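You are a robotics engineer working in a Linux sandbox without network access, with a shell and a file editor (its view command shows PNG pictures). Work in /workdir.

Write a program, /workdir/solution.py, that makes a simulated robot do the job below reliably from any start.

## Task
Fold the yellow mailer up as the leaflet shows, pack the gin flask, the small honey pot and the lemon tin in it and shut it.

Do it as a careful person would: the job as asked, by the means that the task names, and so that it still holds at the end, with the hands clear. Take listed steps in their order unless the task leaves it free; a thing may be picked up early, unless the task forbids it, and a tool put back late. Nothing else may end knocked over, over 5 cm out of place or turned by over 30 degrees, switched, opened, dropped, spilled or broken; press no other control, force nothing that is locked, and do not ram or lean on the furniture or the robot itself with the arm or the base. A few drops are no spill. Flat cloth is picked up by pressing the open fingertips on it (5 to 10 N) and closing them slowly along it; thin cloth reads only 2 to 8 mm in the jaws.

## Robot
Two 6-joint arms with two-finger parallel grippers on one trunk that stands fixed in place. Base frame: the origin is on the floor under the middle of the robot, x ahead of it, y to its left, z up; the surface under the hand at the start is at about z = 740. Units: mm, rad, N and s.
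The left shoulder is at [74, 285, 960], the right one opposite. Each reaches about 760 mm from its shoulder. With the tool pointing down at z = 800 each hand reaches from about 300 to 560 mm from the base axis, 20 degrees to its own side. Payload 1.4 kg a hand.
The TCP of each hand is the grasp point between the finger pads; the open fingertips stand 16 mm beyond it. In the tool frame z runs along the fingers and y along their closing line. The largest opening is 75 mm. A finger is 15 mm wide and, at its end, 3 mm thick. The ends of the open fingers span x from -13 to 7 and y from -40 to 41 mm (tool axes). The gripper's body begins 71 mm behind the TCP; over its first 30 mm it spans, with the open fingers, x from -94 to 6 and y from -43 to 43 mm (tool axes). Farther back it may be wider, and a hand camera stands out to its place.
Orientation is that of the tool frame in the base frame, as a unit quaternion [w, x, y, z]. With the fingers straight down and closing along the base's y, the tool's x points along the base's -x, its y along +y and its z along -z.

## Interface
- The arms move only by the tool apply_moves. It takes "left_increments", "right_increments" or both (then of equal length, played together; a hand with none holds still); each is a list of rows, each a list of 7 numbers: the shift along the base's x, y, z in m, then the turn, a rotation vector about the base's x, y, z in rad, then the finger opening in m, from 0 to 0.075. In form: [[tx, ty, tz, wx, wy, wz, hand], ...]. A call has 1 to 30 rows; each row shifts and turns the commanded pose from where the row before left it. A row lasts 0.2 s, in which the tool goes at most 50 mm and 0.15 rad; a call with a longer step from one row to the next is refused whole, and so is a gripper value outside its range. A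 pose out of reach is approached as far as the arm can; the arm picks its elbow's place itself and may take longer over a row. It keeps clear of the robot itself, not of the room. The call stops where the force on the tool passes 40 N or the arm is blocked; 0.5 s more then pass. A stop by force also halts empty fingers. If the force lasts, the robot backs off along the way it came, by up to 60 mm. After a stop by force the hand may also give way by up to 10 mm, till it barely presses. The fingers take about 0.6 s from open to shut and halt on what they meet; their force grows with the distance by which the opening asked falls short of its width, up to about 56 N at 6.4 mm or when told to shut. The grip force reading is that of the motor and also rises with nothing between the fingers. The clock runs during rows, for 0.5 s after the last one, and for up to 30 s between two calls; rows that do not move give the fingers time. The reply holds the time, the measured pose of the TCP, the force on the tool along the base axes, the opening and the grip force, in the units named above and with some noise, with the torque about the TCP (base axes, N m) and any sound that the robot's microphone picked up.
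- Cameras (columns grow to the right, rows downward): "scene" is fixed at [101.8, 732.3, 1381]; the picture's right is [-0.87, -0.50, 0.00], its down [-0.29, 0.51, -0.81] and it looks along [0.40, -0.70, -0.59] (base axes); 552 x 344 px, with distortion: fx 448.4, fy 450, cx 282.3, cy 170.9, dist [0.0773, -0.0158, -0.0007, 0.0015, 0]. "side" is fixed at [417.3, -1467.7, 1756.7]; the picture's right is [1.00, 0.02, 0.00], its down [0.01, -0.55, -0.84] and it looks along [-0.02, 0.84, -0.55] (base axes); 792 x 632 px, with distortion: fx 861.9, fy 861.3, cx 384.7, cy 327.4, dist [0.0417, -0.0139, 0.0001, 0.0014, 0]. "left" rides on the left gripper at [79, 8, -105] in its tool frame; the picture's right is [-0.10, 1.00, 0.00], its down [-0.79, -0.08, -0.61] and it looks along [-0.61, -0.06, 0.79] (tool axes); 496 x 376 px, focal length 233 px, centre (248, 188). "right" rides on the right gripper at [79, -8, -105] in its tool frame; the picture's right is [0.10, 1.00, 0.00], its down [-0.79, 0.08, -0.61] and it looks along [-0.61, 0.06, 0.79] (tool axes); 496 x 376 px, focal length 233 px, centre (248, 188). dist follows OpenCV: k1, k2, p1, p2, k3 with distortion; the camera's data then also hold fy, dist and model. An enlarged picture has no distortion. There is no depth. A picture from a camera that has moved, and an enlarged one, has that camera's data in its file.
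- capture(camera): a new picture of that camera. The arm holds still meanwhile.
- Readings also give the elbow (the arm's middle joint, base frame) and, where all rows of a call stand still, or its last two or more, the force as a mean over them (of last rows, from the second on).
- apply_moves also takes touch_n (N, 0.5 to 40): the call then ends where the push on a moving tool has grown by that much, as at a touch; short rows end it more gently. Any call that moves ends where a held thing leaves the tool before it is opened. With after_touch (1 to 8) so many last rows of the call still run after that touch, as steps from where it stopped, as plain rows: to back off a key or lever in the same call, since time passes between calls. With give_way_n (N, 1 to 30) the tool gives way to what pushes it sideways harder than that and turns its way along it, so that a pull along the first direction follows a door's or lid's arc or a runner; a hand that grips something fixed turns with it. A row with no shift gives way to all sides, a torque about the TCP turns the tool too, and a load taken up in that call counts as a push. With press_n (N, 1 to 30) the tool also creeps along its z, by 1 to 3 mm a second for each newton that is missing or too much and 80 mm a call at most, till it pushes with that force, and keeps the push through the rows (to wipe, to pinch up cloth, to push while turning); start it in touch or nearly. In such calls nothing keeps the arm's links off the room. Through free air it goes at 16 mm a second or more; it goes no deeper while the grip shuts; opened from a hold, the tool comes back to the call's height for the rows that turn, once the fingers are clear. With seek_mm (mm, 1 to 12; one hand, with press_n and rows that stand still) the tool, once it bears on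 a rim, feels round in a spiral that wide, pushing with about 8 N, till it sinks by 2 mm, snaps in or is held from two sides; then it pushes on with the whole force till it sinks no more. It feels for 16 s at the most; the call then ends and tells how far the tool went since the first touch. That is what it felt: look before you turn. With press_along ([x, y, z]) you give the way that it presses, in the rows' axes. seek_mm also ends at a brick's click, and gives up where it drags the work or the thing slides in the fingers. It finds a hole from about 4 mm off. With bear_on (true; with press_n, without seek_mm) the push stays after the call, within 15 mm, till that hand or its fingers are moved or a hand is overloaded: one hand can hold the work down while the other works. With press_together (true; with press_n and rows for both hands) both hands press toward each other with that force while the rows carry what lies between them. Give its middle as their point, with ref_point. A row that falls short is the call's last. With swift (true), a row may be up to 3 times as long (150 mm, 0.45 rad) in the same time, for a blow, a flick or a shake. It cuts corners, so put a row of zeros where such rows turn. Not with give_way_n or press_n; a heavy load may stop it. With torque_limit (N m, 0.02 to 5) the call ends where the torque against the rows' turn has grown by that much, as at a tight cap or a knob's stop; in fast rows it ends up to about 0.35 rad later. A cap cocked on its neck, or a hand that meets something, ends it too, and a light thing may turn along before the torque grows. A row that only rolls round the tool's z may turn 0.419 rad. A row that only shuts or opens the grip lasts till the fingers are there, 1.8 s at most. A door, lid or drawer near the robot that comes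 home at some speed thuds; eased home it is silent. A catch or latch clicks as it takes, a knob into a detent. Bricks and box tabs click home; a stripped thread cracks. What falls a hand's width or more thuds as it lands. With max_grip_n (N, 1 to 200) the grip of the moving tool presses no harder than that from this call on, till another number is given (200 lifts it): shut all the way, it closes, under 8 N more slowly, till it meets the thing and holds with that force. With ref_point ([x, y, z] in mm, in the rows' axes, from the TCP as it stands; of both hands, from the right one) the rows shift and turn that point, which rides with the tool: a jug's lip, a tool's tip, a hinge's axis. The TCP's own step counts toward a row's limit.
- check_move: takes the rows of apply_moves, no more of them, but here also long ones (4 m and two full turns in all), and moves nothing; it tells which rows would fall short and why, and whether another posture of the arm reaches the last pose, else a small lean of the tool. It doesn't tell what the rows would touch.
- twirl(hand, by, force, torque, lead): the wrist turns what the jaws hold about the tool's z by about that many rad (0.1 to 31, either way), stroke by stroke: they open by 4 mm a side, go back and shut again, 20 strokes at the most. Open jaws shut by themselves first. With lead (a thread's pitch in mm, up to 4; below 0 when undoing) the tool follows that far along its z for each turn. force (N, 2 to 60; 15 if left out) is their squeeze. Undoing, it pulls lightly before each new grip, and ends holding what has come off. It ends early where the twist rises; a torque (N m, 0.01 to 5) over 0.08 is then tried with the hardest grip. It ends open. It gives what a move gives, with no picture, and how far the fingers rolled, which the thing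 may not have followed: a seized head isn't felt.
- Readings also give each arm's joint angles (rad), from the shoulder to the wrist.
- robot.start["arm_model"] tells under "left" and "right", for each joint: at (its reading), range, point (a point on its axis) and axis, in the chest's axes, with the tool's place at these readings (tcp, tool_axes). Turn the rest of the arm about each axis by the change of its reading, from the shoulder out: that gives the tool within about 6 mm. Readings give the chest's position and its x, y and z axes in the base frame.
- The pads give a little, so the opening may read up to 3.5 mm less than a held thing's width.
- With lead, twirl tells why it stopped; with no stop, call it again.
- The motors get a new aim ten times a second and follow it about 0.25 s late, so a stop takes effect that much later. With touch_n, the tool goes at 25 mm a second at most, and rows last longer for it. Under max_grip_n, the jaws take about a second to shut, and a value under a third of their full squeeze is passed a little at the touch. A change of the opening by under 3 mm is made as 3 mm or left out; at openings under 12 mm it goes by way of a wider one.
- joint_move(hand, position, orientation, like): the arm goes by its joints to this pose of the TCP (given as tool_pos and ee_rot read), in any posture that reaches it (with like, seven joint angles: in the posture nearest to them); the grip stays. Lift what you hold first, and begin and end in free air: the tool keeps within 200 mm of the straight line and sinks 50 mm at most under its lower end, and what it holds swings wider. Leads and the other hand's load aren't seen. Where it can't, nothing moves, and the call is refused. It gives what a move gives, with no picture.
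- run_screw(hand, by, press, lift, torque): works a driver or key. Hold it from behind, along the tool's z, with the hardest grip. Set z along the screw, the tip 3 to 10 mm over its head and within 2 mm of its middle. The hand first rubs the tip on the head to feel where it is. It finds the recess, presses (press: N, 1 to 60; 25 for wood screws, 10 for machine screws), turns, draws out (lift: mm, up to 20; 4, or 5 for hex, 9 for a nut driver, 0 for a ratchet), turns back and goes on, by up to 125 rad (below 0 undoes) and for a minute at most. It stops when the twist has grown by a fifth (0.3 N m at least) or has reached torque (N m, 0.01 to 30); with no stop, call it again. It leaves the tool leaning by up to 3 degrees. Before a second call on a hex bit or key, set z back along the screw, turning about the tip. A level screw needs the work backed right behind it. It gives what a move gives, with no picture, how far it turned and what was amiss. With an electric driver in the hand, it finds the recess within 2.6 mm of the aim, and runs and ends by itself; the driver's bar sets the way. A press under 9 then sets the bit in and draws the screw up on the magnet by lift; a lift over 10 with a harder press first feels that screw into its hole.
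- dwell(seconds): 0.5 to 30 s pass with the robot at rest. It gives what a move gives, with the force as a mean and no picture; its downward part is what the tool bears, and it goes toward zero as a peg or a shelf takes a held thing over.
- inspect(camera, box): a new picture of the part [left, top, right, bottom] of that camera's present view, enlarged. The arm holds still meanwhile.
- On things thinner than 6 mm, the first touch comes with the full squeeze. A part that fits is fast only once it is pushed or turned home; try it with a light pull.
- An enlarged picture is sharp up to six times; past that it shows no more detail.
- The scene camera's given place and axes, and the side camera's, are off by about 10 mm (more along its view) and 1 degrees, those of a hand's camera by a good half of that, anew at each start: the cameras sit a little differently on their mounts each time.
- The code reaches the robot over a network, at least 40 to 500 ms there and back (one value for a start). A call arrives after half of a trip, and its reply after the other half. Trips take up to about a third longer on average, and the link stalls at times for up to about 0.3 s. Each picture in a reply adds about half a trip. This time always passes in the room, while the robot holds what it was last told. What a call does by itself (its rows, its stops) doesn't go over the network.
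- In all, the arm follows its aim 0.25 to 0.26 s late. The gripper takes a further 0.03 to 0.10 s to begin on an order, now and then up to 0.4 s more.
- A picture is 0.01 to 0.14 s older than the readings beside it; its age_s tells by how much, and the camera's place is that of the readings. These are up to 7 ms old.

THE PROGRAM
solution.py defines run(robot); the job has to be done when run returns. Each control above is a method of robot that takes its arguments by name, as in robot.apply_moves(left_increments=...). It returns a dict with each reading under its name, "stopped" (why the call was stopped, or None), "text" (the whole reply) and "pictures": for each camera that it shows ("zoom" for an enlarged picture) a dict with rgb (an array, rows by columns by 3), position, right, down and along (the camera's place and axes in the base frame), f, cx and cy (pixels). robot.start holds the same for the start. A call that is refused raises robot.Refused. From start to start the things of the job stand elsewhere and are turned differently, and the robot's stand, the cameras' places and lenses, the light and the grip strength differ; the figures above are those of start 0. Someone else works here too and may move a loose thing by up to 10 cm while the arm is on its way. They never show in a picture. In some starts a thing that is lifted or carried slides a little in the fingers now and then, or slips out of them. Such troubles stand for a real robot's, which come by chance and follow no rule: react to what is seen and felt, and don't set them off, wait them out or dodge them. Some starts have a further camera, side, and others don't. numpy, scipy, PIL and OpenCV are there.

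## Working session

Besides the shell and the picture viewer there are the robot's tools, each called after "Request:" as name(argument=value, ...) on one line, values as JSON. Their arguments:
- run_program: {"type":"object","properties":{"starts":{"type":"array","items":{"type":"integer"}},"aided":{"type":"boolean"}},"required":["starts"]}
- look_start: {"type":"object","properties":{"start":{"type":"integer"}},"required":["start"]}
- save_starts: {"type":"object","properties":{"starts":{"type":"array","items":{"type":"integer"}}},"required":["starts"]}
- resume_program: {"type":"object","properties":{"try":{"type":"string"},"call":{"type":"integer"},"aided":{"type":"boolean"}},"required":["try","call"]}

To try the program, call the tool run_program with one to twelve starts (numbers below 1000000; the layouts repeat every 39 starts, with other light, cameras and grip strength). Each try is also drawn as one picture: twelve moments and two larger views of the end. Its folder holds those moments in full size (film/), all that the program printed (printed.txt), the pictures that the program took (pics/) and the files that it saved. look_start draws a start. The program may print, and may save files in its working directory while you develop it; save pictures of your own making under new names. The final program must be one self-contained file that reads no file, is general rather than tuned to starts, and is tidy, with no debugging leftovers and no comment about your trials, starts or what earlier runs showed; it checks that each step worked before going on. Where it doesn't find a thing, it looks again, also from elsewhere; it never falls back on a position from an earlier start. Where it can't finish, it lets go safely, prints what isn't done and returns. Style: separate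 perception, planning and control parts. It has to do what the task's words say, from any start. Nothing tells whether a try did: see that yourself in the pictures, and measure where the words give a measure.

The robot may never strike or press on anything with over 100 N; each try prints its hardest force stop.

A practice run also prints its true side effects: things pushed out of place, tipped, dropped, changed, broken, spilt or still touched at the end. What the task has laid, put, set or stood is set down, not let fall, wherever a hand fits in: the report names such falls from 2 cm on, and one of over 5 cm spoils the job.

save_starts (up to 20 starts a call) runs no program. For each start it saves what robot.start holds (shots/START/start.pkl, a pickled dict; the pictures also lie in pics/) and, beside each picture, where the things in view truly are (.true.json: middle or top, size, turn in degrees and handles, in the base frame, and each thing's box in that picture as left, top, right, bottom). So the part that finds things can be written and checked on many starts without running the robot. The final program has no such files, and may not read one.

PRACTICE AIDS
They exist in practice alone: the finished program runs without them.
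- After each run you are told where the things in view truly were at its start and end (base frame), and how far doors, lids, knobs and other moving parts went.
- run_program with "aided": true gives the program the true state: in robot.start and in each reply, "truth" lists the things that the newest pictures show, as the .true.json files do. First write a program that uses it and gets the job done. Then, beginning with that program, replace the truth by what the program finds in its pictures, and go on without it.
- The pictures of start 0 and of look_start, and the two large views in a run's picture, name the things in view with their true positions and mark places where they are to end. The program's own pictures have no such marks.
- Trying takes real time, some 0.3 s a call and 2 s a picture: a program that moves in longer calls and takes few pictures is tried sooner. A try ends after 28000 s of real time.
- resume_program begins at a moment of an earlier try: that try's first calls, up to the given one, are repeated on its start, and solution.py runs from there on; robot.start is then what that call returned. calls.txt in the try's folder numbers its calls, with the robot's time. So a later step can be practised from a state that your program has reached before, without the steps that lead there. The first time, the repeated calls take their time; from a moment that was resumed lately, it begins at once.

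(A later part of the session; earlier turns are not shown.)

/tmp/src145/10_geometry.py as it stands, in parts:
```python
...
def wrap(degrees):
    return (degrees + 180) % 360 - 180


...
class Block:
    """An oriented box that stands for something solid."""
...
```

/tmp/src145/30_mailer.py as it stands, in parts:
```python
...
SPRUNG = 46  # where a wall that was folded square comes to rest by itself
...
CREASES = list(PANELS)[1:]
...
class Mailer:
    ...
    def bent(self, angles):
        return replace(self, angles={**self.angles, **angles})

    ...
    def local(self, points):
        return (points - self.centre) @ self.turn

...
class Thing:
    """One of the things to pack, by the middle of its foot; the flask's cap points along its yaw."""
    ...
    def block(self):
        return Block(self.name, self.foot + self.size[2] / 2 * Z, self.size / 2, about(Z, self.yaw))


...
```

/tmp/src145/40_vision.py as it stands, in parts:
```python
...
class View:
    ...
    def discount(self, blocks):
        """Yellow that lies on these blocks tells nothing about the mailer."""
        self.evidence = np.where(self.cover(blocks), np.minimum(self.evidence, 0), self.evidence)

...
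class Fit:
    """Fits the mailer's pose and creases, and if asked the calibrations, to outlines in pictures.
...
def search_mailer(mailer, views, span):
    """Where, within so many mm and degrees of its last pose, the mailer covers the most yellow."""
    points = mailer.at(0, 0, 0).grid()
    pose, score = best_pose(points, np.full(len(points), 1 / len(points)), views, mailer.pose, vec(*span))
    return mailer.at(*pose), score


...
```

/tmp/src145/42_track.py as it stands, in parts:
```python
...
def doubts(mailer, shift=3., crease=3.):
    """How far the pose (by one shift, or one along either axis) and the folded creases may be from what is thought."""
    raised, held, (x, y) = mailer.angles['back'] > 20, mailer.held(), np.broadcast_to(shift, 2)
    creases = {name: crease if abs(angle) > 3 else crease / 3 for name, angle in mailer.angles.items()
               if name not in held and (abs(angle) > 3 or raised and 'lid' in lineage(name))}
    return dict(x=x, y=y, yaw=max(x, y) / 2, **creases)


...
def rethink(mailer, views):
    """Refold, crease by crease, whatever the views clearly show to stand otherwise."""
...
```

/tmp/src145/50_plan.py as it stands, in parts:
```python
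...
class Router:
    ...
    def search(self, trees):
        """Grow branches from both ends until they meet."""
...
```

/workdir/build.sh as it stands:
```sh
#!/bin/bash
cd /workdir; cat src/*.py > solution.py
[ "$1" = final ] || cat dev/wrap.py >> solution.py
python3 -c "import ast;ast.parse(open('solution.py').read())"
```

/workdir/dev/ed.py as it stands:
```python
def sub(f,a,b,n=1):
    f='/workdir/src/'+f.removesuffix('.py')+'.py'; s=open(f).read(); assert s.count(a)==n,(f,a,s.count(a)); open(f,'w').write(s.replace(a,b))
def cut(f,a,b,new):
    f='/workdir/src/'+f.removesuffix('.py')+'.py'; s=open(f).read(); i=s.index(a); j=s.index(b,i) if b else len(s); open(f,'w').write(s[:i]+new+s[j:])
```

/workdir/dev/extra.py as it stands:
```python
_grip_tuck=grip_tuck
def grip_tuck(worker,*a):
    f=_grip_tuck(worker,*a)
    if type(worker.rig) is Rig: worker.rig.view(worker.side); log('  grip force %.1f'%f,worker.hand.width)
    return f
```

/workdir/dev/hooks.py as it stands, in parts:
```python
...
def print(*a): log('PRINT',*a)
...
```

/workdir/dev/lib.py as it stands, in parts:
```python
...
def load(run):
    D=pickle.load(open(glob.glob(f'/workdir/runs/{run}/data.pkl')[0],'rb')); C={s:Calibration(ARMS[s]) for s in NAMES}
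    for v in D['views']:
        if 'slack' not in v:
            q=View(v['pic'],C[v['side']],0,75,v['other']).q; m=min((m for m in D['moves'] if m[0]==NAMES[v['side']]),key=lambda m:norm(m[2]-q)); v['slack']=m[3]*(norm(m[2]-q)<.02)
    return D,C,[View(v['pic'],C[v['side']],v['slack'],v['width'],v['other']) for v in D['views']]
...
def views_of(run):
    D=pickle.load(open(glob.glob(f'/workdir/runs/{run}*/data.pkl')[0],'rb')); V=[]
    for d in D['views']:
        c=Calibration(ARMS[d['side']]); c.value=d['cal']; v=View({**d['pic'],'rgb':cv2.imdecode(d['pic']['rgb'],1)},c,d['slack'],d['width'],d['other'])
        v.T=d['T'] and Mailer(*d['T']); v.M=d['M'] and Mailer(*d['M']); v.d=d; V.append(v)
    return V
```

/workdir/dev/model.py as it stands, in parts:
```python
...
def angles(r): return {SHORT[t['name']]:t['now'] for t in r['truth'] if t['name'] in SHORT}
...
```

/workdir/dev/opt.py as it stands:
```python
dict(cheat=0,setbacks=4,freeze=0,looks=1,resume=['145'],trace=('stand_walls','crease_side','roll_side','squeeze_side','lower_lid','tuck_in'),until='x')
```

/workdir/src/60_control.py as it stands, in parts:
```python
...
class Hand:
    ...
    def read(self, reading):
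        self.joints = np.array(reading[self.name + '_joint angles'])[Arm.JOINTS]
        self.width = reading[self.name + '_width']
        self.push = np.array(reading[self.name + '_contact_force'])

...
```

```bash
cd /workdir && cat src/70_survey.py src/42_track.py; sed -n 44,62p runs/145_start162/log.txt | cut -c1-200
```

```text
# ======================================================================================
# Skills: looking round
# ======================================================================================

def rest(rig, side):
    rig.travel(side, resting(side))


def sweep_counter(rig, yaw=0):
    """Views that together cover the whole counter."""
    views = []
    for side in (LEFT, RIGHT):
        for place, pitch in (((290, 250, 930), -14), ((340, 270, 1000), 26)):
            with contextlib.suppress(Infeasible):
                rig.travel(side, Goal(vec(*place) * [1, -side, 1], tool(side * yaw, pitch), OPEN))
                views.append(rig.view(side))
    return views


def circle_blank(rig, side):
    """Views of the flat blank from postures as unlike each other as can be."""
    arm, views = ARMS[side], []
    places, turns = viewpoints(arm, rig.world.mailer.centre, attitudes(side, 0, 15), (230, 300))
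    q, room = arm.solve(places, turns)
    clear = (places + turns @ arm.camera[0])[:, 0] > TRUNK.half[0] - 40
    q = q[(room > 0.12) & clear & (rig.router(side, OPEN).gaps(q) > 30)]
    stops = [rig.hands[side].q]
    for _ in range(7 * bool(len(q))):
        stops.append(q[norm(q[:, None] - stops).min(1).argmax()])
    del stops[0]
    while stops:
        stop = stops.pop(int(norm(stops - rig.hands[side].q).argmin()))
        with contextlib.suppress(Infeasible):
            rig.travel(side, Goal(*arm.pose(stop), (OPEN, 40)[len(views) % 2]))
            views.append(rig.view(side))
    rest(rig, side)
    return views


def survey(rig):
    """Find the blank, calibrate both arms on it, and find all else on the counter."""
    world = rig.world
    world.fixtures = [leaflet_block(410, -60, 0, 900), Block('unseen', vec(500, 0, TABLE), vec(400, 900, 50))]
    first = [rig.view(side, rig.robot.start['pictures'][name]) for side, name in NAMES.items()]
    for yaw in (0, 20, -20):
        wide, first = first + sweep_counter(rig, yaw), []
        world.mailer, _ = search_mailer(Mailer(400, 0, 0), wide, (220, 260, 180))
        mailer = calibrate(world.mailer, wide + circle_blank(rig, LEFT) + circle_blank(rig, RIGHT))
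        if mailer:
            break
    rig.require(mailer, 'the flat mailer was not found')
    for hand in rig.hands.values():
        hand.rebase(OPEN)
    world.mailer, world.counter = mailer, find_counter(wide)
    leaflet = find_leaflet(mailer, wide) or find_leaflet(mailer, sweep_counter(rig, -20))
    world.fixtures = wall_blocks(world.counter[1]) + [leaflet] * bool(leaflet)
    world.things = find_things(SIZES, wide, world)
    seek_things(rig)


def seek_things(rig):
    """Look all over the counter for the things whose place is not known."""
    world = rig.world
    for yaw in (0, 25, -25):
        if any(name not in world.things for name in world.unpacked()):
            world.things = find_things(world.unpacked(), sweep_counter(rig, yaw), world)


def step_back(rig, side):
    """Bring a hand to its own side of the mailer, where it sees all of it."""
    arm, centre = ARMS[side], rig.world.mailer.centre
    places, turns = viewpoints(arm, centre + 20 * Z, attitudes(side, 62, 25), (400, 440))
    q, room = arm.solve(places, turns)
    aside = (side * (centre[1] - places[:, 1]) > 130) & ((places + turns @ arm.camera[0])[:, 0] > TRUNK.half[0] - 30)
    for k in np.flatnonzero((room > 0.1) & aside & (rig.router(side, OPEN).gaps(q) > 30))[:4]:
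        with contextlib.suppress(Infeasible):
            return rig.travel(side, Goal(places[k], turns[k], OPEN))
    rest(rig, side)


def take_stock(rig):
    """Step back with both hands and see how the mailer and the things stand."""
    world = rig.world
    try:
        step_back(rig, RIGHT)
        step_back(rig, LEFT)
    except Infeasible:
        step_back(rig, LEFT)
        step_back(rig, RIGHT)
    views = [rig.view(side) for side in NAMES]
    for view in views:
        view.discount(world.solids(mailer=False))
    fit = reconstruct(world.mailer, views)
    world.mailer = fit.mailer
    colours = [Colours(view, world) for view in views]
    for name, thing in list(world.things.items()):
        if any(c.misses(thing) for c in colours) and max(c.match(thing)[0] for c in colours) < 0.4:
            del world.things[name]
    seek_things(rig)
    for name, spot in world.slipped.items():
        if name not in world.things and len(world.mailer.locked) == 2 and all(np.abs(spot) < (95, 60)):
            world.packed[name] = spot
    world.slipped = {}


# ======================================================================================
# Perception: following the mailer as it is folded
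# ======================================================================================

def doubts(mailer, shift=3., crease=3.):
    """How far the pose (by one shift, or one along either axis) and the folded creases may be from what is thought."""
    raised, held, (x, y) = mailer.angles['back'] > 20, mailer.held(), np.broadcast_to(shift, 2)
    creases = {name: crease if abs(angle) > 3 else crease / 3 for name, angle in mailer.angles.items()
               if name not in held and (abs(angle) > 3 or raised and 'lid' in lineage(name))}
    return dict(x=x, y=y, yaw=max(x, y) / 2, **creases)


def explained(mailer, options, views):
    """For each set of crease angles, how much yellow (mm2) it explains, less the rest that it would cover."""
    moved = np.array([any(name in lineage(panel) for name in options[0]) for panel in PANELS])
    shapes = [list(itertools.compress(mailer.bent(option).outlines(), moved)) for option in options]
    still = list(itertools.compress(mailer.outlines(), ~moved))
    total = np.zeros(len(options))
    for view in views:
        evidence = view.evidence * (1 - view.silhouette(still)) * (view.depth(mailer.centre) / view.focal) ** 2
        total += [evidence[view.silhouette(shape) > 0].sum() for shape in shapes]
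    return total


def rethink(mailer, views):
    """Refold, crease by crease, whatever the views clearly show to stand otherwise."""
    def best(options):
        changes = np.array([max(abs(angle - mailer.angles[name]) for name, angle in option.items()) for option in options])
        cost = np.minimum(15 * changes, 150) + changes * (10 if options[0].keys() & {'front', 'back'} else 2)
        return mailer.bent(options[np.argmax(explained(mailer, options, views) - cost)])

    for name in CREASES:
        if name.startswith('outer') and name not in mailer.held():
            chain = [name, 'top' + name[-1], 'inner' + name[-1]]
            shapes = [[mailer.angles[link] for link in chain], (0, 0, 0), (0, 16, 0), (45, 45, 0), (50, 48, 58), (15, 25, 60)]
            mailer = best([dict(zip(chain, shape)) for shape in shapes])
        if name == 'lid' and len(mailer.locked) == 2:
            pairs = [(mailer.angles['lid'], mailer.angles['tuck']), *itertools.product(range(0, 91, 10), range(0, 89, 22))]
            mailer = best([{'lid': lid, 'tuck': tuck} for lid, tuck in pairs])
        if name not in mailer.held():
            most = 110 if 'ear' in name or 'wing' in name else 63 if name in ('front', 'back') else 90
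            mailer = best([{name: angle} for angle in (mailer.angles[name], *range(0, most + 1, 9))])
    return mailer.bent(mailer.held())


def reconstruct(mailer, views):
    """The mailer's pose and all its creases, from views of the whole of it; gives the fit."""
    fit = Fit(mailer, doubts(mailer, 7, 7), views, wobble=2)
    if fit.quality < 0.55:
        moved, _ = search_mailer(mailer, views, (130, 130, 45))
        fit = max(fit, Fit(moved, doubts(moved, 7, 7), views, wobble=2), key=lambda each: each.found)
    for _ in range(2):
        refolded = rethink(fit.mailer, views)
        if refolded.angles == fit.mailer.angles:
            break
        fit = Fit(refolded, doubts(refolded, 4, 5), views, wobble=2)
    if not mailer.locked:
        fit.mailer = fit.mailer.bent({wall: SPRUNG for wall in ('front', 'back') if fit.mailer.angles[wall] > SPRUNG + 15})
    return fit
 228 v62 STOCK q0.97 [ 390.  -25. -100.] err[-2.3 -0.5  0.3]  | front=45 feR=90 beR=90 tR=15 feL=90 beL=96 tL=22 
228 DO lock_first_side s=-1 s=[(44, 26), (48, 60), (52, 90)] g=[55 25] 0.5s
  230 v63 look pinch_ear r q0.93/127 d[0.3 0.8 0.2] tip[-0.3 -0.1 -0.2] err[-2.   0.3  0.5] 
  235 v64 look relay r q0.97/99 d[ 1.9 -2.2  0.6] tip[0. 0. 0.] err[-0. -2.  1.] 
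  238 v65 look pinch_ear l q0.93/110 d[-0.7  1.8 -1.1] tip[ 0.2 -0.4 -0.5] err[-0.8 -0.2 -0.1] 
  246 v66 look relay l q0.90/68 d[ 0.  -4.7 -0.5] tip[0. 0. 0.] err[-0.7 -4.9 -0.7] 
  248 v67 look pinch_ear r q0.93/88 d[0.5 2.2 2. ] tip[-0.2 -0.4  0. ] err[-0.2 -2.6  1.3] 
PRINT Setback while trying to lock the first side: the left hand has no room.
   at ['lock_first_side:2249', 'stand_walls:2159', 'approach:1806', 'travel:1802'] front=45 back=60 feR=90 beR=89 tR=15 feL=90 beL=90 tL=22
 264 v69 STOCK q0.48 [ 416.  -23. -100.] err[-9.  19.4  0.3] beR=105/89 beL=36/90 tL=40/22 | front=45 back=29 feR=90 beR=89 tR=15 feL=90 beL=90 tL=22 
264 DO slide_by_ear s=1 e=1 f=1 w=-1 p=10 p=[390. -25. -90.] 0.1s
  267 v70 look pinch_ear r q0.24/207 d[ -2.3 -11.1  -1.8] tip[0. 0. 0.] err[-8.4 17.5 -0.5] back=0/28 beR=105/89 beL=36/90
PRINT Setback while trying to crease the ears and flaps: the mailer is not as expected.
   at ['slide_by_ear:2099', 'pinch_ear:2075', 'approach:1807', 'look:1796'] front=45 back=28 feR=90 beR=89 tR=15 feL=90 beL=90 tL=22
 277 v72 STOCK q0.58 [391. -25. -99.] err[-2.1 -6.2  0.3] tR=36/15 tL=39/22 | front=45 back=28 feR=90 beR=89 tR=15 feL=90 beL=90 tL=22 
277 DO lock_first_side s=-1 s=[(44, 26), (48, 60), (52, 90)] g=[55 42] 0.5s
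  279 v73 look pinch_ear r q0.88/124 d[0.6 0.1 0.4] tip[-0.3  0.  -0.1] err[-1.6 -6.   0.5] back=0/28 tR=35/15
  284 v74 look relay r q0.78/101 d[ 3.7 -4.3  0.2] tip[0. 0. 0.] err[-0.2 -2.6  0.7] tR=32/15
  287 v75 look pinch_ear l q0.91/115 d[ 0.   1.6 -0.6] tip[-0.2 -0.4 -0.5] err[-0.2 -1.  -0.1] tR=32/15 tL=30/22
```

```bash
cd /workdir && ls dev; cat dev/fl.py; cat dev/lib.py | head -50; sed -n 90,140p dev/hooks.py; grep -H "STOCK q0\.[0-7]" runs/1[2-4]*/log.txt | cut -c6-150 | tail -40
```

```text
__pycache__
base.py
c1.py
c2.py
c3.py
c4.py
c5.py
c6.py
cal094.pkl
cmd.py
ctl.py
dry.py
ed.py
ev_stock.py
exp.py
extra.py
fl.py
hooks.py
lib.py
model.py
off.py
ops.py
opt.py
plot.py
show.py
sim.py
st.py
sw.py
th.pkl
th.py
th2.py
truth.py
worlds.pkl
wrap.py
import re,glob,sys
for d in sorted(sum((glob.glob(f'/workdir/runs/{r}_start*') for r in sys.argv[1:]),[])):
    L=open(d+'/log.txt').read().split('\n'); out=[]; do=None
    for l in L:
        if ' DO ' in l: do=l.split(' DO ')[1]
        elif 'STOCK' in l and do and 'flask[' in l:
            m=re.search(r'flask\[ *(-?\d+)\. +(-?\d+)\.',l); k=do.split()[0]
            if k in('pack_flask','make_room','pack_round'):
                nm=k if k!='pack_round' else re.search(r'n=(\w+)',do)[1]
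                ex=''
                if nm in('pot','tin'):
                    mm=re.search(nm+r'\[ *(-?\d+)\. +(-?\d+)\.',l); ex=f'({mm[1]},{mm[2]})' if mm else ''
                out.append((re.search(r's=(-?\d)',do)[1]+' '+(re.search(r'g=\[(.*?)\]',do)[1] if nm=='pack_flask' else nm[:4])+f': {m[1]},{m[2]}'+ex).ljust(18))
            do=None
    if out: print(d[-12:].ljust(13),' '.join(out))
import glob,pickle,json,time,sys
exec(''.join(open(f).read() for f in sorted(glob.glob('/workdir/src/*.py'))))
np.set_printoptions(precision=1,suppress=True,linewidth=220)
def start(k): return pickle.load(open(f'/workdir/shots/{k%39}/start.pkl','rb'))
def truths(k):
    T={}
    for f in glob.glob(f'/workdir/shots/{k%39}/pics/*.true.json'): T.update({t['name']:t for t in json.load(open(f))['things']})
    return T
class Fake:
    """perfect robot without pictures"""
    class Refused(Exception): pass
    def __init__(s,k): s.start=start(k); s.r=dict(s.start); s.rows=0
    def apply_moves(s,**kw):
        for side,h in NAMES.items():
            if h+'_increments' in kw:
                A=ARMS[side]; p,R=A.pose(np.array(s.r[h+'_joint angles'])[A.JOINTS]); p=p-16*R[:,2]
                for r in kw[h+'_increments']: p=p+1000*np.array(r[:3]); R=rotation_of(np.array(r[3:6]))@R; s.rows+=1
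                s.r[h+'_joint angles']=np.insert(A.solve(p+16*R[:,2],R)[0],2,0); s.r[h+'_width']=r[6]*1000
        return s.r
    def capture(s,camera): return s.start
exec(open('/workdir/dev/truth.py').read())
def load(run):
    D=pickle.load(open(glob.glob(f'/workdir/runs/{run}/data.pkl')[0],'rb')); C={s:Calibration(ARMS[s]) for s in NAMES}
    for v in D['views']:
        if 'slack' not in v:
            q=View(v['pic'],C[v['side']],0,75,v['other']).q; m=min((m for m in D['moves'] if m[0]==NAMES[v['side']]),key=lambda m:norm(m[2]-q)); v['slack']=m[3]*(norm(m[2]-q)<.02)
    return D,C,[View(v['pic'],C[v['side']],v['slack'],v['width'],v['other']) for v in D['views']]
def calibrated(k):
    D,C,V=load(f'094_start{k}'); m,c,n=pickle.load(open('/workdir/dev/cal094.pkl','rb'))[k]; M=Mailer(*m); T=true_mailer(D['views'][-1]['truth'],True)
    for s in C: C[s].value=c[s]
    for v,a in zip(V,n): v.nudge=a; v.aim(); v.mask()
    return D,V,M,(lambda p:M.centre+about(Z,M.yaw-T.yaw)@(vec(*p)-T.centre)),M.yaw-T.yaw
def views_of(run):
    D=pickle.load(open(glob.glob(f'/workdir/runs/{run}*/data.pkl')[0],'rb')); V=[]
    for d in D['views']:
        c=Calibration(ARMS[d['side']]); c.value=d['cal']; v=View({**d['pic'],'rgb':cv2.imdecode(d['pic']['rgb'],1)},c,d['slack'],d['width'],d['other'])
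        v.T=d['T'] and Mailer(*d['T']); v.M=d['M'] and Mailer(*d['M']); v.d=d; V.append(v)
    return V
def restore(rig,f):
    d=pickle.load(open(f,'rb')); rig.world=World(Mailer(*d['mailer']),{t['name']:Thing(**t) for t in d['things']},[Block(**b) for b in d['fixtures']],d['counter'],d['done'])
    if len(d['mailer'])==4: rig.world.mailer.locked=tuple(e for e,m in ENDS.items() if d['mailer'][3]['top'+m]+d['mailer'][3]['inner'+m]>160)
    for s,(a,g,c) in d['hands'].items(): h=rig.hands[s]; vars(h).update(a); h.goal=Goal(**g); h.calibration.value,h.calibration.information=c
    rig.robot.truth={**d['truth'],**rig.robot.truth}
    if d['frame']: DEV['frame']=d['frame']; frame()
class Enough(BaseException): pass
_plan=plan
def plan(rig,work):
    save(rig); t=time.process_time()
    if work.name==OPT.get('until') or DEV.get('setbacks',0)>=OPT.get('setbacks',99): raise Enough
    k=_plan(rig,work); log(f'{rig.robot.n} DO',describe(k),'%.1fs'%(time.process_time()-t)); return k
_survey=survey
def survey(rig):
    if rig.robot.start['clock']>5:
        import glob
        def off(f):
            try: d=pickle.load(open(f,'rb'))
            except Exception: return 9
            return sum(norm(d['hands'][k][0]['joints']-rig.hands[k].joints) for k in NAMES)
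        f=min([f for r in OPT['resume'] for f in glob.glob(f'/workdir/runs/{r}*/s*.pkl')],key=off); log('RESUME',f,'%.4f'%off(f))
        restore(rig,f); rig.robot.n=int(f.split('/s')[-1][:-4])
    else:
        _survey(rig); w=rig.world; log(rig.robot.n,'SURVEY',w.mailer.pose,vec(*w.counter),[(b.centre-b.turn@b.half)[:2] for b in w.fixtures[2:]],things(rig))
def things(rig):
    T=rig.robot.truth
    return ' '.join(f"{n}:{t.foot[:2].round()}"+(f"e{norm((t.foot-DEV['tf'](T[TN[n]]['centre']))[:2]):.0f}" if DEV['tf'] and TN[n] in T else '') for n,t in rig.world.things.items())
def inbox(rig):
    T=truth_now(rig.robot); U=rig.robot.truth
    return ' '.join(f"{n}{T.local(DEV['tf'](U[TN[n]]['centre'])).round()}"+(f"y{wrap(U[TN[n]]['yaw']+90+DEV['dy']-T.yaw):.0f}" if n=='flask' else '')+('' if TN[n] in rig.robot.fresh else '?') for n in rig.world.packed) if T else ''
_take_stock=take_stock
def take_stock(rig):
    _take_stock(rig); f=DEV['fit']; log(f" {rig.robot.n} v{len(DATA['views'])-1} STOCK q{f.quality:.2f}",rig.world.mailer.pose.round(),compare(rig),'|',state(rig,None if len(rig.world.mailer.locked)<2 else ('lid','tuck','wR','wL')),inbox(rig)); cheat(rig)
_let_go=let_go
def let_go(rig):
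    DEV['setbacks']=DEV.get('setbacks',0)+1; log('   at',[f'{f.name}:{f.lineno}' for f in traceback.extract_tb(sys.exc_info()[2])][1:5],state(rig))
    if DEV['setbacks']>=OPT.get('setbacks',99) and OPT.get('freeze'): raise Enough
    _let_go(rig)
if OPT.get("extra"): exec(open("/workdir/dev/extra.py").read())
_run=run
def run(robot):
    t=time.process_time(); spy=DEV['spy']=Spy(robot)
    try: _run(spy)
    except Enough: pass
    except Exception: log(traceback.format_exc()[-1500:])
    log('END calls',spy.n,'cpu %.0f'%(time.process_time()-t),'clock',spy.last.get('clock')); pickle.dump(DATA,open('data.pkl','wb'))
120_start3/log.txt: 522 v134 STOCK q0.72 [ 394.    5. -119.] err[ 2.  -2.7  0.6] tuck=9/-0 | lid=1 tuck=-0 wR=1 wL=1 flask[-20.  22.  12.]y1
120_start3/log.txt: 547 v138 STOCK q0.69 [ 394.    4. -120.] err[ 3.4 -2.8 -0.5]  | lid=1 tuck=-0 wR=1 wL=1 flask[-20.  25.  12.]y0 pot[-36. -22.
120_start3/log.txt: 571 v142 STOCK q0.73 [ 394.    3. -118.] err[ 2.6 -3.1  0.8] tuck=8/-0 | lid=1 tuck=-0 wR=1 wL=1 flask[-22.  25.  12.]y-0 pot
120_start37/log.txt: 447 v106 STOCK q0.78 [ 397.   -0. -119.] err[ 2.4 -0.6  0.8] tuck=5/-0 | lid=-1 tuck=-0 wR=0 wL=-1 flask[-18.  22.  12.]y-2
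120_start37/log.txt: 479 v117 STOCK q0.79 [ 397.   -1. -119.] err[ 2.8 -0.3  0.7]  | lid=-1 tuck=-0 wR=0 wL=-1 flask[-18.  22.  12.]y-2
121_start3/log.txt: 775 v32 STOCK q0.73 [ 417.   -5. -105.] err[ 2.3 -4.3  0.2] lid=88/52 tuck=85/104 | lid=52 tuck=104 wR=89 wL=90 flask[-20.  2
129_start59/log.txt: 464 v102 STOCK q0.77 [ 393.    1. -119.] err[ 1.8 -0.4  0.1]  | lid=0 tuck=-0 wR=1 wL=0 flask[13. 19. 12.]y-179
129_start59/log.txt: 514 v110 STOCK q0.73 [ 394.    2. -120.] err[ 2.4 -1.5 -0.5]  | lid=0 tuck=-0 wR=1 wL=0 flask[14. 26. 12.]y-180 pot[ 37. -25
131_start39/log.txt: 469 v97 STOCK q0.76 [ 395.    1. -123.] err[ 1.  -2.7 -0.5]  | lid=-1 tuck=-0 wR=-0 wL=0 flask[23. 25. 12.]y180 pot[ 36. -24
131_start66/log.txt: 494 v102 STOCK q0.66 [ 394.    3. -120.] err[ 0.4 -2.4 -0.3]  | lid=-0 tuck=-0 wR=-1 wL=0 flask[11. 23. 12.]y180
131_start66/log.txt: 519 v106 STOCK q0.68 [ 395.    3. -120.] err[ 0.5 -2.2 -0.2]  | lid=-0 tuck=-0 wR=-1 wL=0 flask[11. 26. 12.]y-179 pot[ 34. -
131_start66/log.txt: 545 v110 STOCK q0.66 [ 395.    4. -121.] err[ 0.6 -2.4 -0.6]  | lid=-0 tuck=-0 wR=-1 wL=0 flask[11. 26. 12.]y179 pot[ 35. -2
136_start103/log.txt: 304 v75 STOCK q0.72 [ 399. -123.  -81.] err[-4.7  2.7 -0.2] front=86/44 beR=84/90 tR=34/19 beL=89/96 tL=24/14 | front=44 ba
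136_start103/log.txt: 328 v80 STOCK q0.57 [ 406. -125.  -79.] err[-4.8  8.8  1.1] front=88/44 tR=9/19 iR=36/3 tL=22/14 | front=44 back=19 feR=90 
136_start103/log.txt: 360 v86 STOCK q0.55 [ 408. -125.  -79.] err[-5.6 12.4  1.4] front=81/44 feL=96/90 beL=83/90 iL=17/2 | front=44 back=19 feR=
136_start103/log.txt: 386 v91 STOCK q0.75 [ 397. -126.  -81.] err[-5.4  2.4 -0.2] front=85/44 tR=33/19 feL=98/90 beL=84/90 tL=8/14 iL=19/2 | fron
145_start162/log.txt: 264 v69 STOCK q0.48 [ 416.  -23. -100.] err[-9.  19.4  0.3] beR=105/89 beL=36/90 tL=40/22 | front=45 back=29 feR=90 beR=89 
145_start162/log.txt: 277 v72 STOCK q0.58 [391. -25. -99.] err[-2.1 -6.2  0.3] tR=36/15 tL=39/22 | front=45 back=28 feR=90 beR=89 tR=15 feL=90 be
```

```bash
cd /workdir && cat > /tmp/e2.py <<'E'
exec(open('/workdir/dev/ed.py').read())
cut('42_track','def reconstruct(mailer, views):',None,'''def refit(mailer, views):
    """Fit the mailer to views of the whole of it, refolding what stands otherwise."""
    fit = Fit(mailer, doubts(mailer, 7, 7), views, wobble=2)
    for _ in range(2):
        refolded = rethink(fit.mailer, views)
        if refolded.angles == fit.mailer.angles:
            break
        fit = Fit(refolded, doubts(refolded, 4, 5), views, wobble=2)
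    return fit


def reconstruct(mailer, views):
    """The mailer's pose and all its creases; gives the fit. If that is poor, walls may have fallen or the mailer slid."""
    fit = refit(mailer, views)
    if fit.quality < 0.85 and not mailer.locked:
        fronts = {min(mailer.angles['front'], SPRUNG)}
        starts = [mailer.bent({'front': front, 'back': back}) for front in fronts for back in (0, 15, 30, SPRUNG)]
        fit = max(fit, *(refit(start, views) for start in starts), key=lambda each: each.found * each.quality)
    if fit.quality < 0.6:
        fit = max(fit, refit(search_mailer(mailer, views, (130, 130, 45))[0], views), key=lambda each: each.found * each.quality)
    if not mailer.locked:
        fit.mailer = fit.mailer.bent({wall: SPRUNG for wall in ('front', 'back') if fit.mailer.angles[wall] > SPRUNG + 15})
    return fit
''')
E
python3 /tmp/e2.py; cat > dev/ev2.py <<'E'
exec(open('/workdir/dev/lib.py').read())
import re
for run in sys.argv[1:]:
    L=open(glob.glob(f'/workdir/runs/{run}/log.txt')[0]).read().split('\n'); ks=[]; sb=False
    for l in L:
        if 'PRINT Setb' in l: sb=True
        m=re.search(r' v(\d+) STOCK q(\S+)',l)
        if m:
            if sb or float(m[2])<0.85: ks.append((int(m[1]),m[2]))
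            sb=False
    if not ks: continue
    V=views_of(run); fs=sorted(glob.glob(f'/workdir/runs/{run}/s*.pkl'),key=lambda f:int(f.split('/s')[-1][:-4]))
    for k,q in ks:
        vs=[v for v in V[max(k-9,0):k+1] if v.d['who'].startswith('take_stock')][-2:]
        if len(vs)<2: continue
        d=pickle.load(open(min(fs,key=lambda f:abs(int(f.split('/s')[-1][:-4])-vs[1].d['n'])),'rb'))
        M,T=vs[0].M,vs[1].T; M.locked=d['mailer'][4]
        if len(M.locked)==2: continue
        for v in vs: v.discount([Block(**b) for b in d['fixtures']]+[Thing(n,*t).block() for n,t in v.d['things'].items()])
        t=time.time(); f=reconstruct(M,vs); R=f.mailer
        print(run,k,q,'-> %.2f'%f.quality,np.r_[T.local(R.centre)[:2],wrap(R.yaw-T.yaw)],' '.join(f'{n}={R.angles[n]:.0f}/{T.angles[n]:.0f}' for n in CREASES if abs(R.angles[n]-T.angles[n])>7),'%.0fs'%(time.time()-t),flush=True)
E
OMP_NUM_THREADS=1 python3 dev/ev2.py 145_start162 136_start103 145_start160 145_start191 138_start119 138_start120 138_start136 138_start154 2>&1 | cut -c1-200
```

```text
145_start162 69 0.48 -> 0.61 [-2.5 -6.8  0.3] back=0/29 topR=40/15 topL=34/22 3s
145_start162 72 0.58 -> 0.58 [-2.1 -6.2  0.3] back=0/28 topR=35/15 topL=39/22 4s
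136_start103 75 0.72 -> 0.73 [-4.8  2.3 -0.2] back=0/18 topR=34/19 topL=24/14 2s
136_start103 80 0.57 -> 0.68 [-3.3 -3.4  0.1] back=0/19 topR=40/19 topL=30/14 3s
136_start103 86 0.55 -> 0.57 [-3.8 -1.3  0.3] back=0/19 innerR=25/3 front earL=97/90 topL=31/14 4s
136_start103 91 0.75 -> 0.76 [-5.5  2.3 -0.2] back=0/17 topR=32/19 front earL=99/90 innerL=19/2 3s
145_start160 42 0.98 -> 0.98 [ 0.8  0.2 -0.2]  0s
145_start191 23 0.97 -> 0.97 [-0.4  1.3 -0. ]  0s
138_start119 72 0.96 -> 0.96 [ 2.8 -1.9  0.1]  0s
138_start120 77 0.97 -> 0.97 [-3.3 -2.1  0.4] topL=10/23 innerL=57/47 1s
138_start120 87 0.96 -> 0.96 [-2.6 -0.9  0.4] front=49/72 back=47/72 topL=43/31 1s
138_start120 98 0.98 -> 0.98 [-3.5 -2.3 -0. ] topL=31/3 innerL=41/72 1s
138_start120 108 0.98 -> 0.97 [-3.8 -2.5  0.3] topL=34/2 innerL=38/73 1s
138_start136 26 0.98 -> 0.98 [1.9 1.  0. ]  1s
```

```bash
cd /workdir && cat dev/show.py; python3 dev/show.py 145_start162 n1 68 69 71 72
```

```text
# show.py run k i j ... : views with the true (t) or believed (m) outline or none (n)
exec(open('/workdir/dev/lib.py').read())
V=views_of(sys.argv[1]); k=float(sys.argv[2][1:]); I=list(map(int,sys.argv[3:]))
sheet([draw(V[i],{'t':V[i].T,'m':V[i].M,'n':None}[sys.argv[2][0]],k) for i in I],min(len(I),int(1500//(496*k))))
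```

View /workdir/v/a.png

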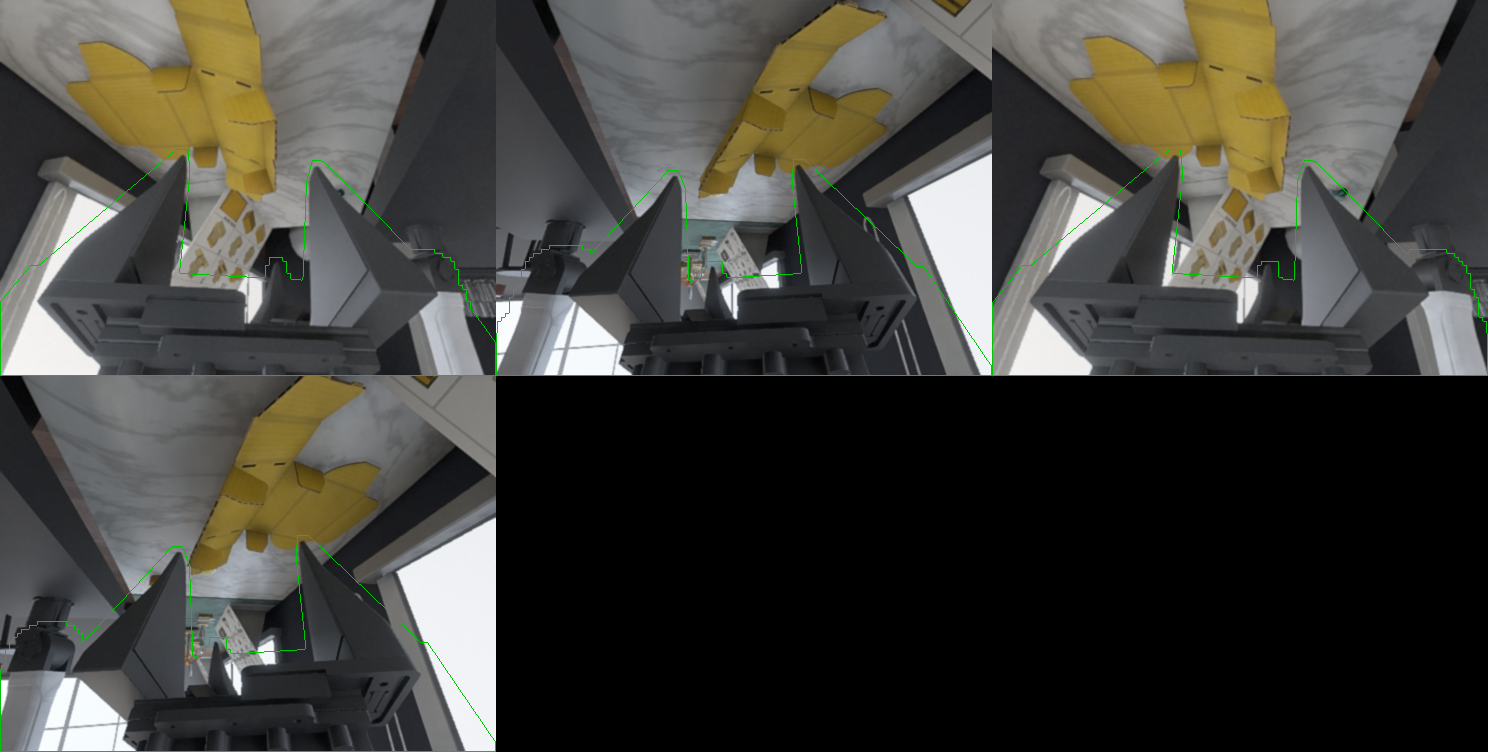

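```bash
cd /workdir && python3 - <<'E'
exec(open('/workdir/dev/ed.py').read())
sub('42_track','''        fronts = {min(mailer.angles['front'], SPRUNG)}
        starts = [mailer.bent({'front': front, 'back': back}) for front in fronts for back in (0, 15, 30, SPRUNG)]
''','''        starts = [mailer.bent({'front': min(mailer.angles['front'], SPRUNG), 'back': back}) for back in (0, 25, SPRUNG)]
''')
E
sed -i "s/setbacks=4/setbacks=6/; s/'145'/'146'/" dev/opt.py && ./build.sh && (OMP_NUM_THREADS=1 python3 dev/sim.py q 35 25 3 & OMP_NUM_THREADS=1 python3 dev/ev2.py 145_start162 | cut -c1-150; wait)
```

```text
145_start162 69 0.48 -> 0.61 [-2.5 -7.6  0.3] back=0/29 topR=39/15 topL=34/22 2s
145_start162 72 0.58 -> 0.58 [-2.1 -6.2  0.3] back=0/28 topR=35/15 topL=39/22 3s
35 rows 6274 cpu 36 n 27 slides 7 parks 2 [402. -25. -90.] 
25 rows 6227 cpu 9 n 25 slides 7 parks 0 [402. -50. -90.] 
3 rows 6034 cpu 8 n 24 slides 6 parks 0 [402.   0. -90.] 
```

Request:
run_program(starts=[156,157,158,161,163,164,165,166,167,168,190,192], aided=true)

```text
start 156: the program ran to its end; ended at 1626 s after 671 calls; force stops 0; side effects: none; picture: runs/146_start156/film.png
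truly, at the start (base frame, mm): yellow mailer middle [398.0, -63.0, 741.0], turned -98.0 degrees; gin flask middle [425.0, 259.0, 751.0], turned 180.0 degrees; yellow mailer inside top [402.0, -63.0, 743.0], turned -98.0 degrees; small honey pot middle [303.0, -439.0, 756.0], turned 156.0 degrees; lemon tin middle [421.0, -387.0, 749.0], turned 136.0 degrees; yellow mailer right inner wall middle [371.0, -247.0, 741.0], turned to 0.0 degrees (shut 90.0, open 0.0); yellow mailer right wall top middle [376.0, -216.0, 741.0], turned to 0.0 degrees (shut 90.0, open 0.0); yellow mailer right outer wall middle [381.0, -184.0, 741.0], turned to -0.0 degrees (shut 90.0, open 0.0); yellow mailer right back ear middle [463.0, -187.0, 741.0], turned to 0.0 degrees (shut 90.0, open 0.0); yellow mailer right front ear middle [301.0, -163.0, 741.0], turned to -0.0 degrees (shut 90.0, open 0.0); yellow mailer right lid wing middle [547.0, -189.0, 741.0], turned to 0.0 degrees (shut 90.0, open 0.0); box leaflet middle [621.0, 297.0, 873.0], turned -89.0 degrees; yellow mailer back wall middle [481.0, -75.0, 741.0], turned to -0.0 degrees (shut 90.0, open 0.0); yellow mailer front wall middle [317.0, -50.0, 741.0], turned to 0.0 degrees (shut 90.0, open 0.0); yellow mailer left inner wall middle [426.0, 122.0, 741.0], turned to 0.0 degrees (shut 90.0, open 0.0); yellow mailer lid middle [561.0, -86.0, 741.0], turned to -0.0 degrees (shut 90.0, open 0.0)
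truly, at the end (base frame, mm): yellow mailer middle [400.0, -6.0, 741.0], turned -89.0 degrees; gin flask middle [421.0, 8.0, 754.0], turned 180.0 degrees; small honey pot middle [373.0, 31.0, 759.0], turned 141.0 degrees; lemon tin middle [377.0, -49.0, 752.0], turned 120.0 degrees; yellow mailer left wall top middle [398.0, 84.0, 800.0], turned to 81.1 degrees (shut 90.0, open 0.0); yellow mailer right wall top middle [402.0, -96.0, 800.0], turned to 82.7 degrees (shut 90.0, open 0.0); yellow mailer left front ear middle [368.0, 83.0, 769.0], turned to 89.5 degrees (shut 90.0, open 0.0); yellow mailer right front ear middle [372.0, -97.0, 769.0], turned to 89.5 degrees (shut 90.0, open 0.0); yellow mailer left lid wing middle [399.0, 75.0, 776.0], turned to 92.5 degrees (shut 90.0, open 0.0); yellow mailer left outer wall middle [398.0, 87.0, 771.0], turned to 89.6 degrees (shut 90.0, open 0.0); yellow mailer left inner wall middle [398.0, 80.0, 772.0], turned to 98.1 degrees (shut 90.0, open 0.0); yellow mailer right lid wing middle [403.0, -87.0, 776.0], turned to 92.2 degrees (shut 90.0, open 0.0); yellow mailer right outer wall middle [402.0, -100.0, 771.0], turned to 89.6 degrees (shut 90.0, open 0.0); yellow mailer right inner wall middle [402.0, -92.0, 772.0], turned to 96.6 degrees (shut 90.0, open 0.0); yellow mailer left back ear middle [428.0, 85.0, 769.0], turned to 89.5 degrees (shut 90.0, open 0.0); yellow mailer right back ear middle [432.0, -96.0, 769.0], turned to 89.5 degrees (shut 90.0, open 0.0)
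truly, parts that move: yellow mailer right inner wall turns from 90 (shut) to 0 (open) degrees: 0 at the start, 0 to 100.3 on the way, 96.6 at the end; yellow mailer right wall top turns from 90 (shut) to 0 (open) degrees: 0 at the start, 0 to 95.1 on the way, 82.7 at the end; yellow mailer right outer wall turns from 90 (shut) to 0 (open) degrees: -0 at the start, -0 to 90.5 on the way, 89.6 at the end; yellow mailer right back ear turns from 90 (shut) to 0 (open) degrees: 0 at the start, 0 to 172 on the way, 89.5 at the end; yellow mailer right front ear turns from 90 (shut) to 0 (open) degrees: -0 at the start, -0 to 172 on the way, 89.5 at the end; yellow mailer right lid wing turns from 90 (shut) to 0 (open) degrees: 0 at the start, 0 to 172 on the way, 92.2 at the end; yellow mailer back wall turns from 90 (shut) to 0 (open) degrees: -0 at the start, -0 to 91.3 on the way, 91.3 at the end; yellow mailer front wall turns from 90 (shut) to 0 (open) degrees: 0 at the start, -0.2 to 92.5 on the way, 89.2 at the end

start 157: the program ran to its end; ended at 1415 s after 632 calls; force stops 0; side effects: none; picture: runs/146_start157/film.png
truly, at the start (base frame, mm): yellow mailer middle [367.0, -8.0, 741.0], turned -72.0 degrees; gin flask middle [357.0, 418.0, 751.0], turned -175.0 degrees; yellow mailer inside top [371.0, -7.0, 743.0], turned -72.0 degrees; small honey pot middle [506.0, -270.0, 756.0], turned 35.0 degrees; lemon tin middle [581.0, -136.0, 749.0], turned -76.0 degrees; yellow mailer left inner wall middle [310.0, 169.0, 741.0], turned to 0.0 degrees (shut 90.0, open 0.0); yellow mailer left wall top middle [319.0, 139.0, 741.0], turned to 0.0 degrees (shut 90.0, open 0.0); yellow mailer left outer wall middle [329.0, 108.0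, 741.0], turned to -0.0 degrees (shut 90.0, open 0.0); yellow mailer left front ear middle [255.0, 74.0, 741.0], turned to -0.0 degrees (shut 90.0, open 0.0); yellow mailer left back ear middle [410.0, 125.0, 741.0], turned to 0.0 degrees (shut 90.0, open 0.0); yellow mailer front wall middle [289.0, -34.0, 741.0], turned to 0.0 degrees (shut 90.0, open 0.0); yellow mailer left lid wing middle [492.0, 141.0, 741.0], turned to 0.0 degrees (shut 90.0, open 0.0); yellow mailer back wall middle [447.0, 17.0, 741.0], turned to -0.0 degrees (shut 90.0, open 0.0); yellow mailer lid middle [524.0, 43.0, 741.0], turned to -0.0 degrees (shut 90.0, open 0.0); absinthe glass middle [365.0, -725.0, 786.0], turned -90.0 degrees; yellow mailer right front ear middle [325.0, -142.0, 741.0], turned to -0.0 degrees (shut 90.0, open 0.0)
truly, at the end (base frame, mm): yellow mailer middle [404.0, -12.0, 741.0], turned -93.0 degrees; gin flask middle [427.0, 4.0, 754.0], turned 177.0 degrees; yellow mailer inside top [408.0, -12.0, 743.0], turned -93.0 degrees; small honey pot middle [379.0, 24.0, 759.0], turned 18.0 degrees; lemon tin middle [379.0, -59.0, 752.0], turned -95.0 degrees; yellow mailer right wall top middle [399.0, -102.0, 800.0], turned to 82.0 degrees (shut 90.0, open 0.0); yellow mailer left wall top middle [408.0, 78.0, 800.0], turned to 81.2 degrees (shut 90.0, open 0.0); yellow mailer left front ear middle [377.0, 79.0, 769.0], turned to 89.5 degrees (shut 90.0, open 0.0); yellow mailer right front ear middle [369.0, -101.0, 769.0], turned to 89.5 degrees (shut 90.0, open 0.0); yellow mailer right lid wing middle [400.0, -93.0, 776.0], turned to 91.7 degrees (shut 90.0, open 0.0); yellow mailer right outer wall middle [399.0, -105.0, 771.0], turned to 89.6 degrees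 (shut 90.0, open 0.0); yellow mailer left lid wing middle [408.0, 69.0, 776.0], turned to 91.8 degrees (shut 90.0, open 0.0); yellow mailer left outer wall middle [408.0, 81.0, 771.0], turned to 89.6 degrees (shut 90.0, open 0.0); yellow mailer right inner wall middle [399.0, -98.0, 772.0], turned to 97.2 degrees (shut 90.0, open 0.0); yellow mailer left inner wall middle [408.0, 74.0, 772.0], turned to 98.0 degrees (shut 90.0, open 0.0); yellow mailer right back ear middle [429.0, -104.0, 769.0], turned to 89.5 degrees (shut 90.0, open 0.0)
truly, parts that move: yellow mailer left inner wall turns from 90 (shut) to 0 (open) degrees: 0 at the start, 0 to 111 on the way, 98 at the end; yellow mailer left wall top turns from 90 (shut) to 0 (open) degrees: 0 at the start, 0 to 98.4 on the way, 81.2 at the end; yellow mailer left outer wall turns from 90 (shut) to 0 (open) degrees: -0 at the start, -0.1 to 90.6 on the way, 89.6 at the end; yellow mailer left front ear turns from 90 (shut) to 0 (open) degrees: -0 at the start, -0 to 172 on the way, 89.5 at the end; yellow mailer left back ear turns from 90 (shut) to 0 (open) degrees: 0 at the start, 0 to 172 on the way, 89.5 at the end; yellow mailer front wall turns from 90 (shut) to 0 (open) degrees: 0 at the start, 0 to 92.5 on the way, 89.1 at the end; yellow mailer left lid wing turns from 90 (shut) to 0 (open) degrees: 0 at the start, -1.3 to 172 on the way, 91.8 at the end; yellow mailer back wall turns from 90 (shut) to 0 (open) degrees: -0 at the start, -0 to 91.3 on the way, 91.3 at the end

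start 158: the program ran to its end; ended at 1809 s after 725 calls; force stops 0; side effects: none; picture: runs/146_start158/film.png
truly, at the start (base frame, mm): yellow mailer middle [287.0, -20.0, 741.0], turned -83.0 degrees; gin flask middle [414.0, 304.0, 751.0], turned -98.0 degrees; yellow mailer inside top [291.0, -19.0, 743.0], turned -83.0 degrees; small honey pot middle [298.0, -332.0, 756.0], turned 17.0 degrees; lemon tin middle [546.0, -157.0, 749.0], turned -135.0 degrees; yellow mailer left back ear middle [354.0, 103.0, 741.0], turned to 0.0 degrees (shut 90.0, open 0.0); yellow mailer left outer wall middle [272.0, 102.0, 741.0], turned to -0.0 degrees (shut 90.0, open 0.0); yellow mailer left wall top middle [268.0, 134.0, 741.0], turned to 0.0 degrees (shut 90.0, open 0.0); yellow mailer left inner wall middle [264.0, 165.0, 741.0], turned to 0.0 degrees (shut 90.0, open 0.0); yellow mailer back wall middle [369.0, -10.0, 741.0], turned to -0.0 degrees (shut 90.0, open 0.0); yellow mailer left lid wing middle [438.0, 102.0, 741.0], turned to 0.0 degrees (shut 90.0, open 0.0); yellow mailer left front ear middle [192.0, 83.0, 741.0], turned to -0.0 degrees (shut 90.0, open 0.0); yellow mailer right wall top middle [305.0, -174.0, 741.0], turned to 0.0 degrees (shut 90.0, open 0.0); yellow mailer right outer wall middle [301.0, -142.0, 741.0], turned to -0.0 degrees (shut 90.0, open 0.0); yellow mailer right inner wall middle [309.0, -205.0, 741.0], turned to 0.0 degrees (shut 90.0, open 0.0); yellow mailer lid middle [450.0, 0.0, 741.0], turned to -0.0 degrees (shut 90.0, open 0.0)
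truly, at the end (base frame, mm): yellow mailer middle [401.0, -11.0, 741.0], turned -92.0 degrees; gin flask middle [424.0, 1.0, 754.0], turned 178.0 degrees; yellow mailer inside top [405.0, -11.0, 743.0], turned -92.0 degrees; small honey pot middle [377.0, 26.0, 759.0], turned -30.0 degrees; lemon tin middle [376.0, -56.0, 752.0], turned 161.0 degrees; yellow mailer right wall top middle [397.0, -101.0, 800.0], turned to 81.4 degrees (shut 90.0, open 0.0); yellow mailer left wall top middle [404.0, 79.0, 800.0], turned to 80.7 degrees (shut 90.0, open 0.0); yellow mailer right front ear middle [367.0, -100.0, 769.0], turned to 89.5 degrees (shut 90.0, open 0.0); yellow mailer left front ear middle [373.0, 80.0, 769.0], turned to 89.5 degrees (shut 90.0, open 0.0); yellow mailer right lid wing middle [398.0, -92.0, 776.0], turned to 91.6 degrees (shut 90.0, open 0.0); yellow mailer right outer wall middle [397.0, -104.0, 771.0], turned to 89.6 degrees (shut 90.0, open 0.0); yellow mailer right inner wall middle [398.0, -97.0, 772.0], turned to 97.9 degrees (shut 90.0, open 0.0); yellow mailer left lid wing middle [404.0, 70.0, 776.0], turned to 93.3 degrees (shut 90.0, open 0.0); yellow mailer left outer wall middle [404.0, 83.0, 771.0], turned to 89.6 degrees (shut 90.0, open 0.0); yellow mailer left inner wall middle [404.0, 76.0, 772.0], turned to 98.5 degrees (shut 90.0, open 0.0); yellow mailer right back ear middle [427.0, -102.0, 769.0], turned to 89.5 degrees (shut 90.0, open 0.0)
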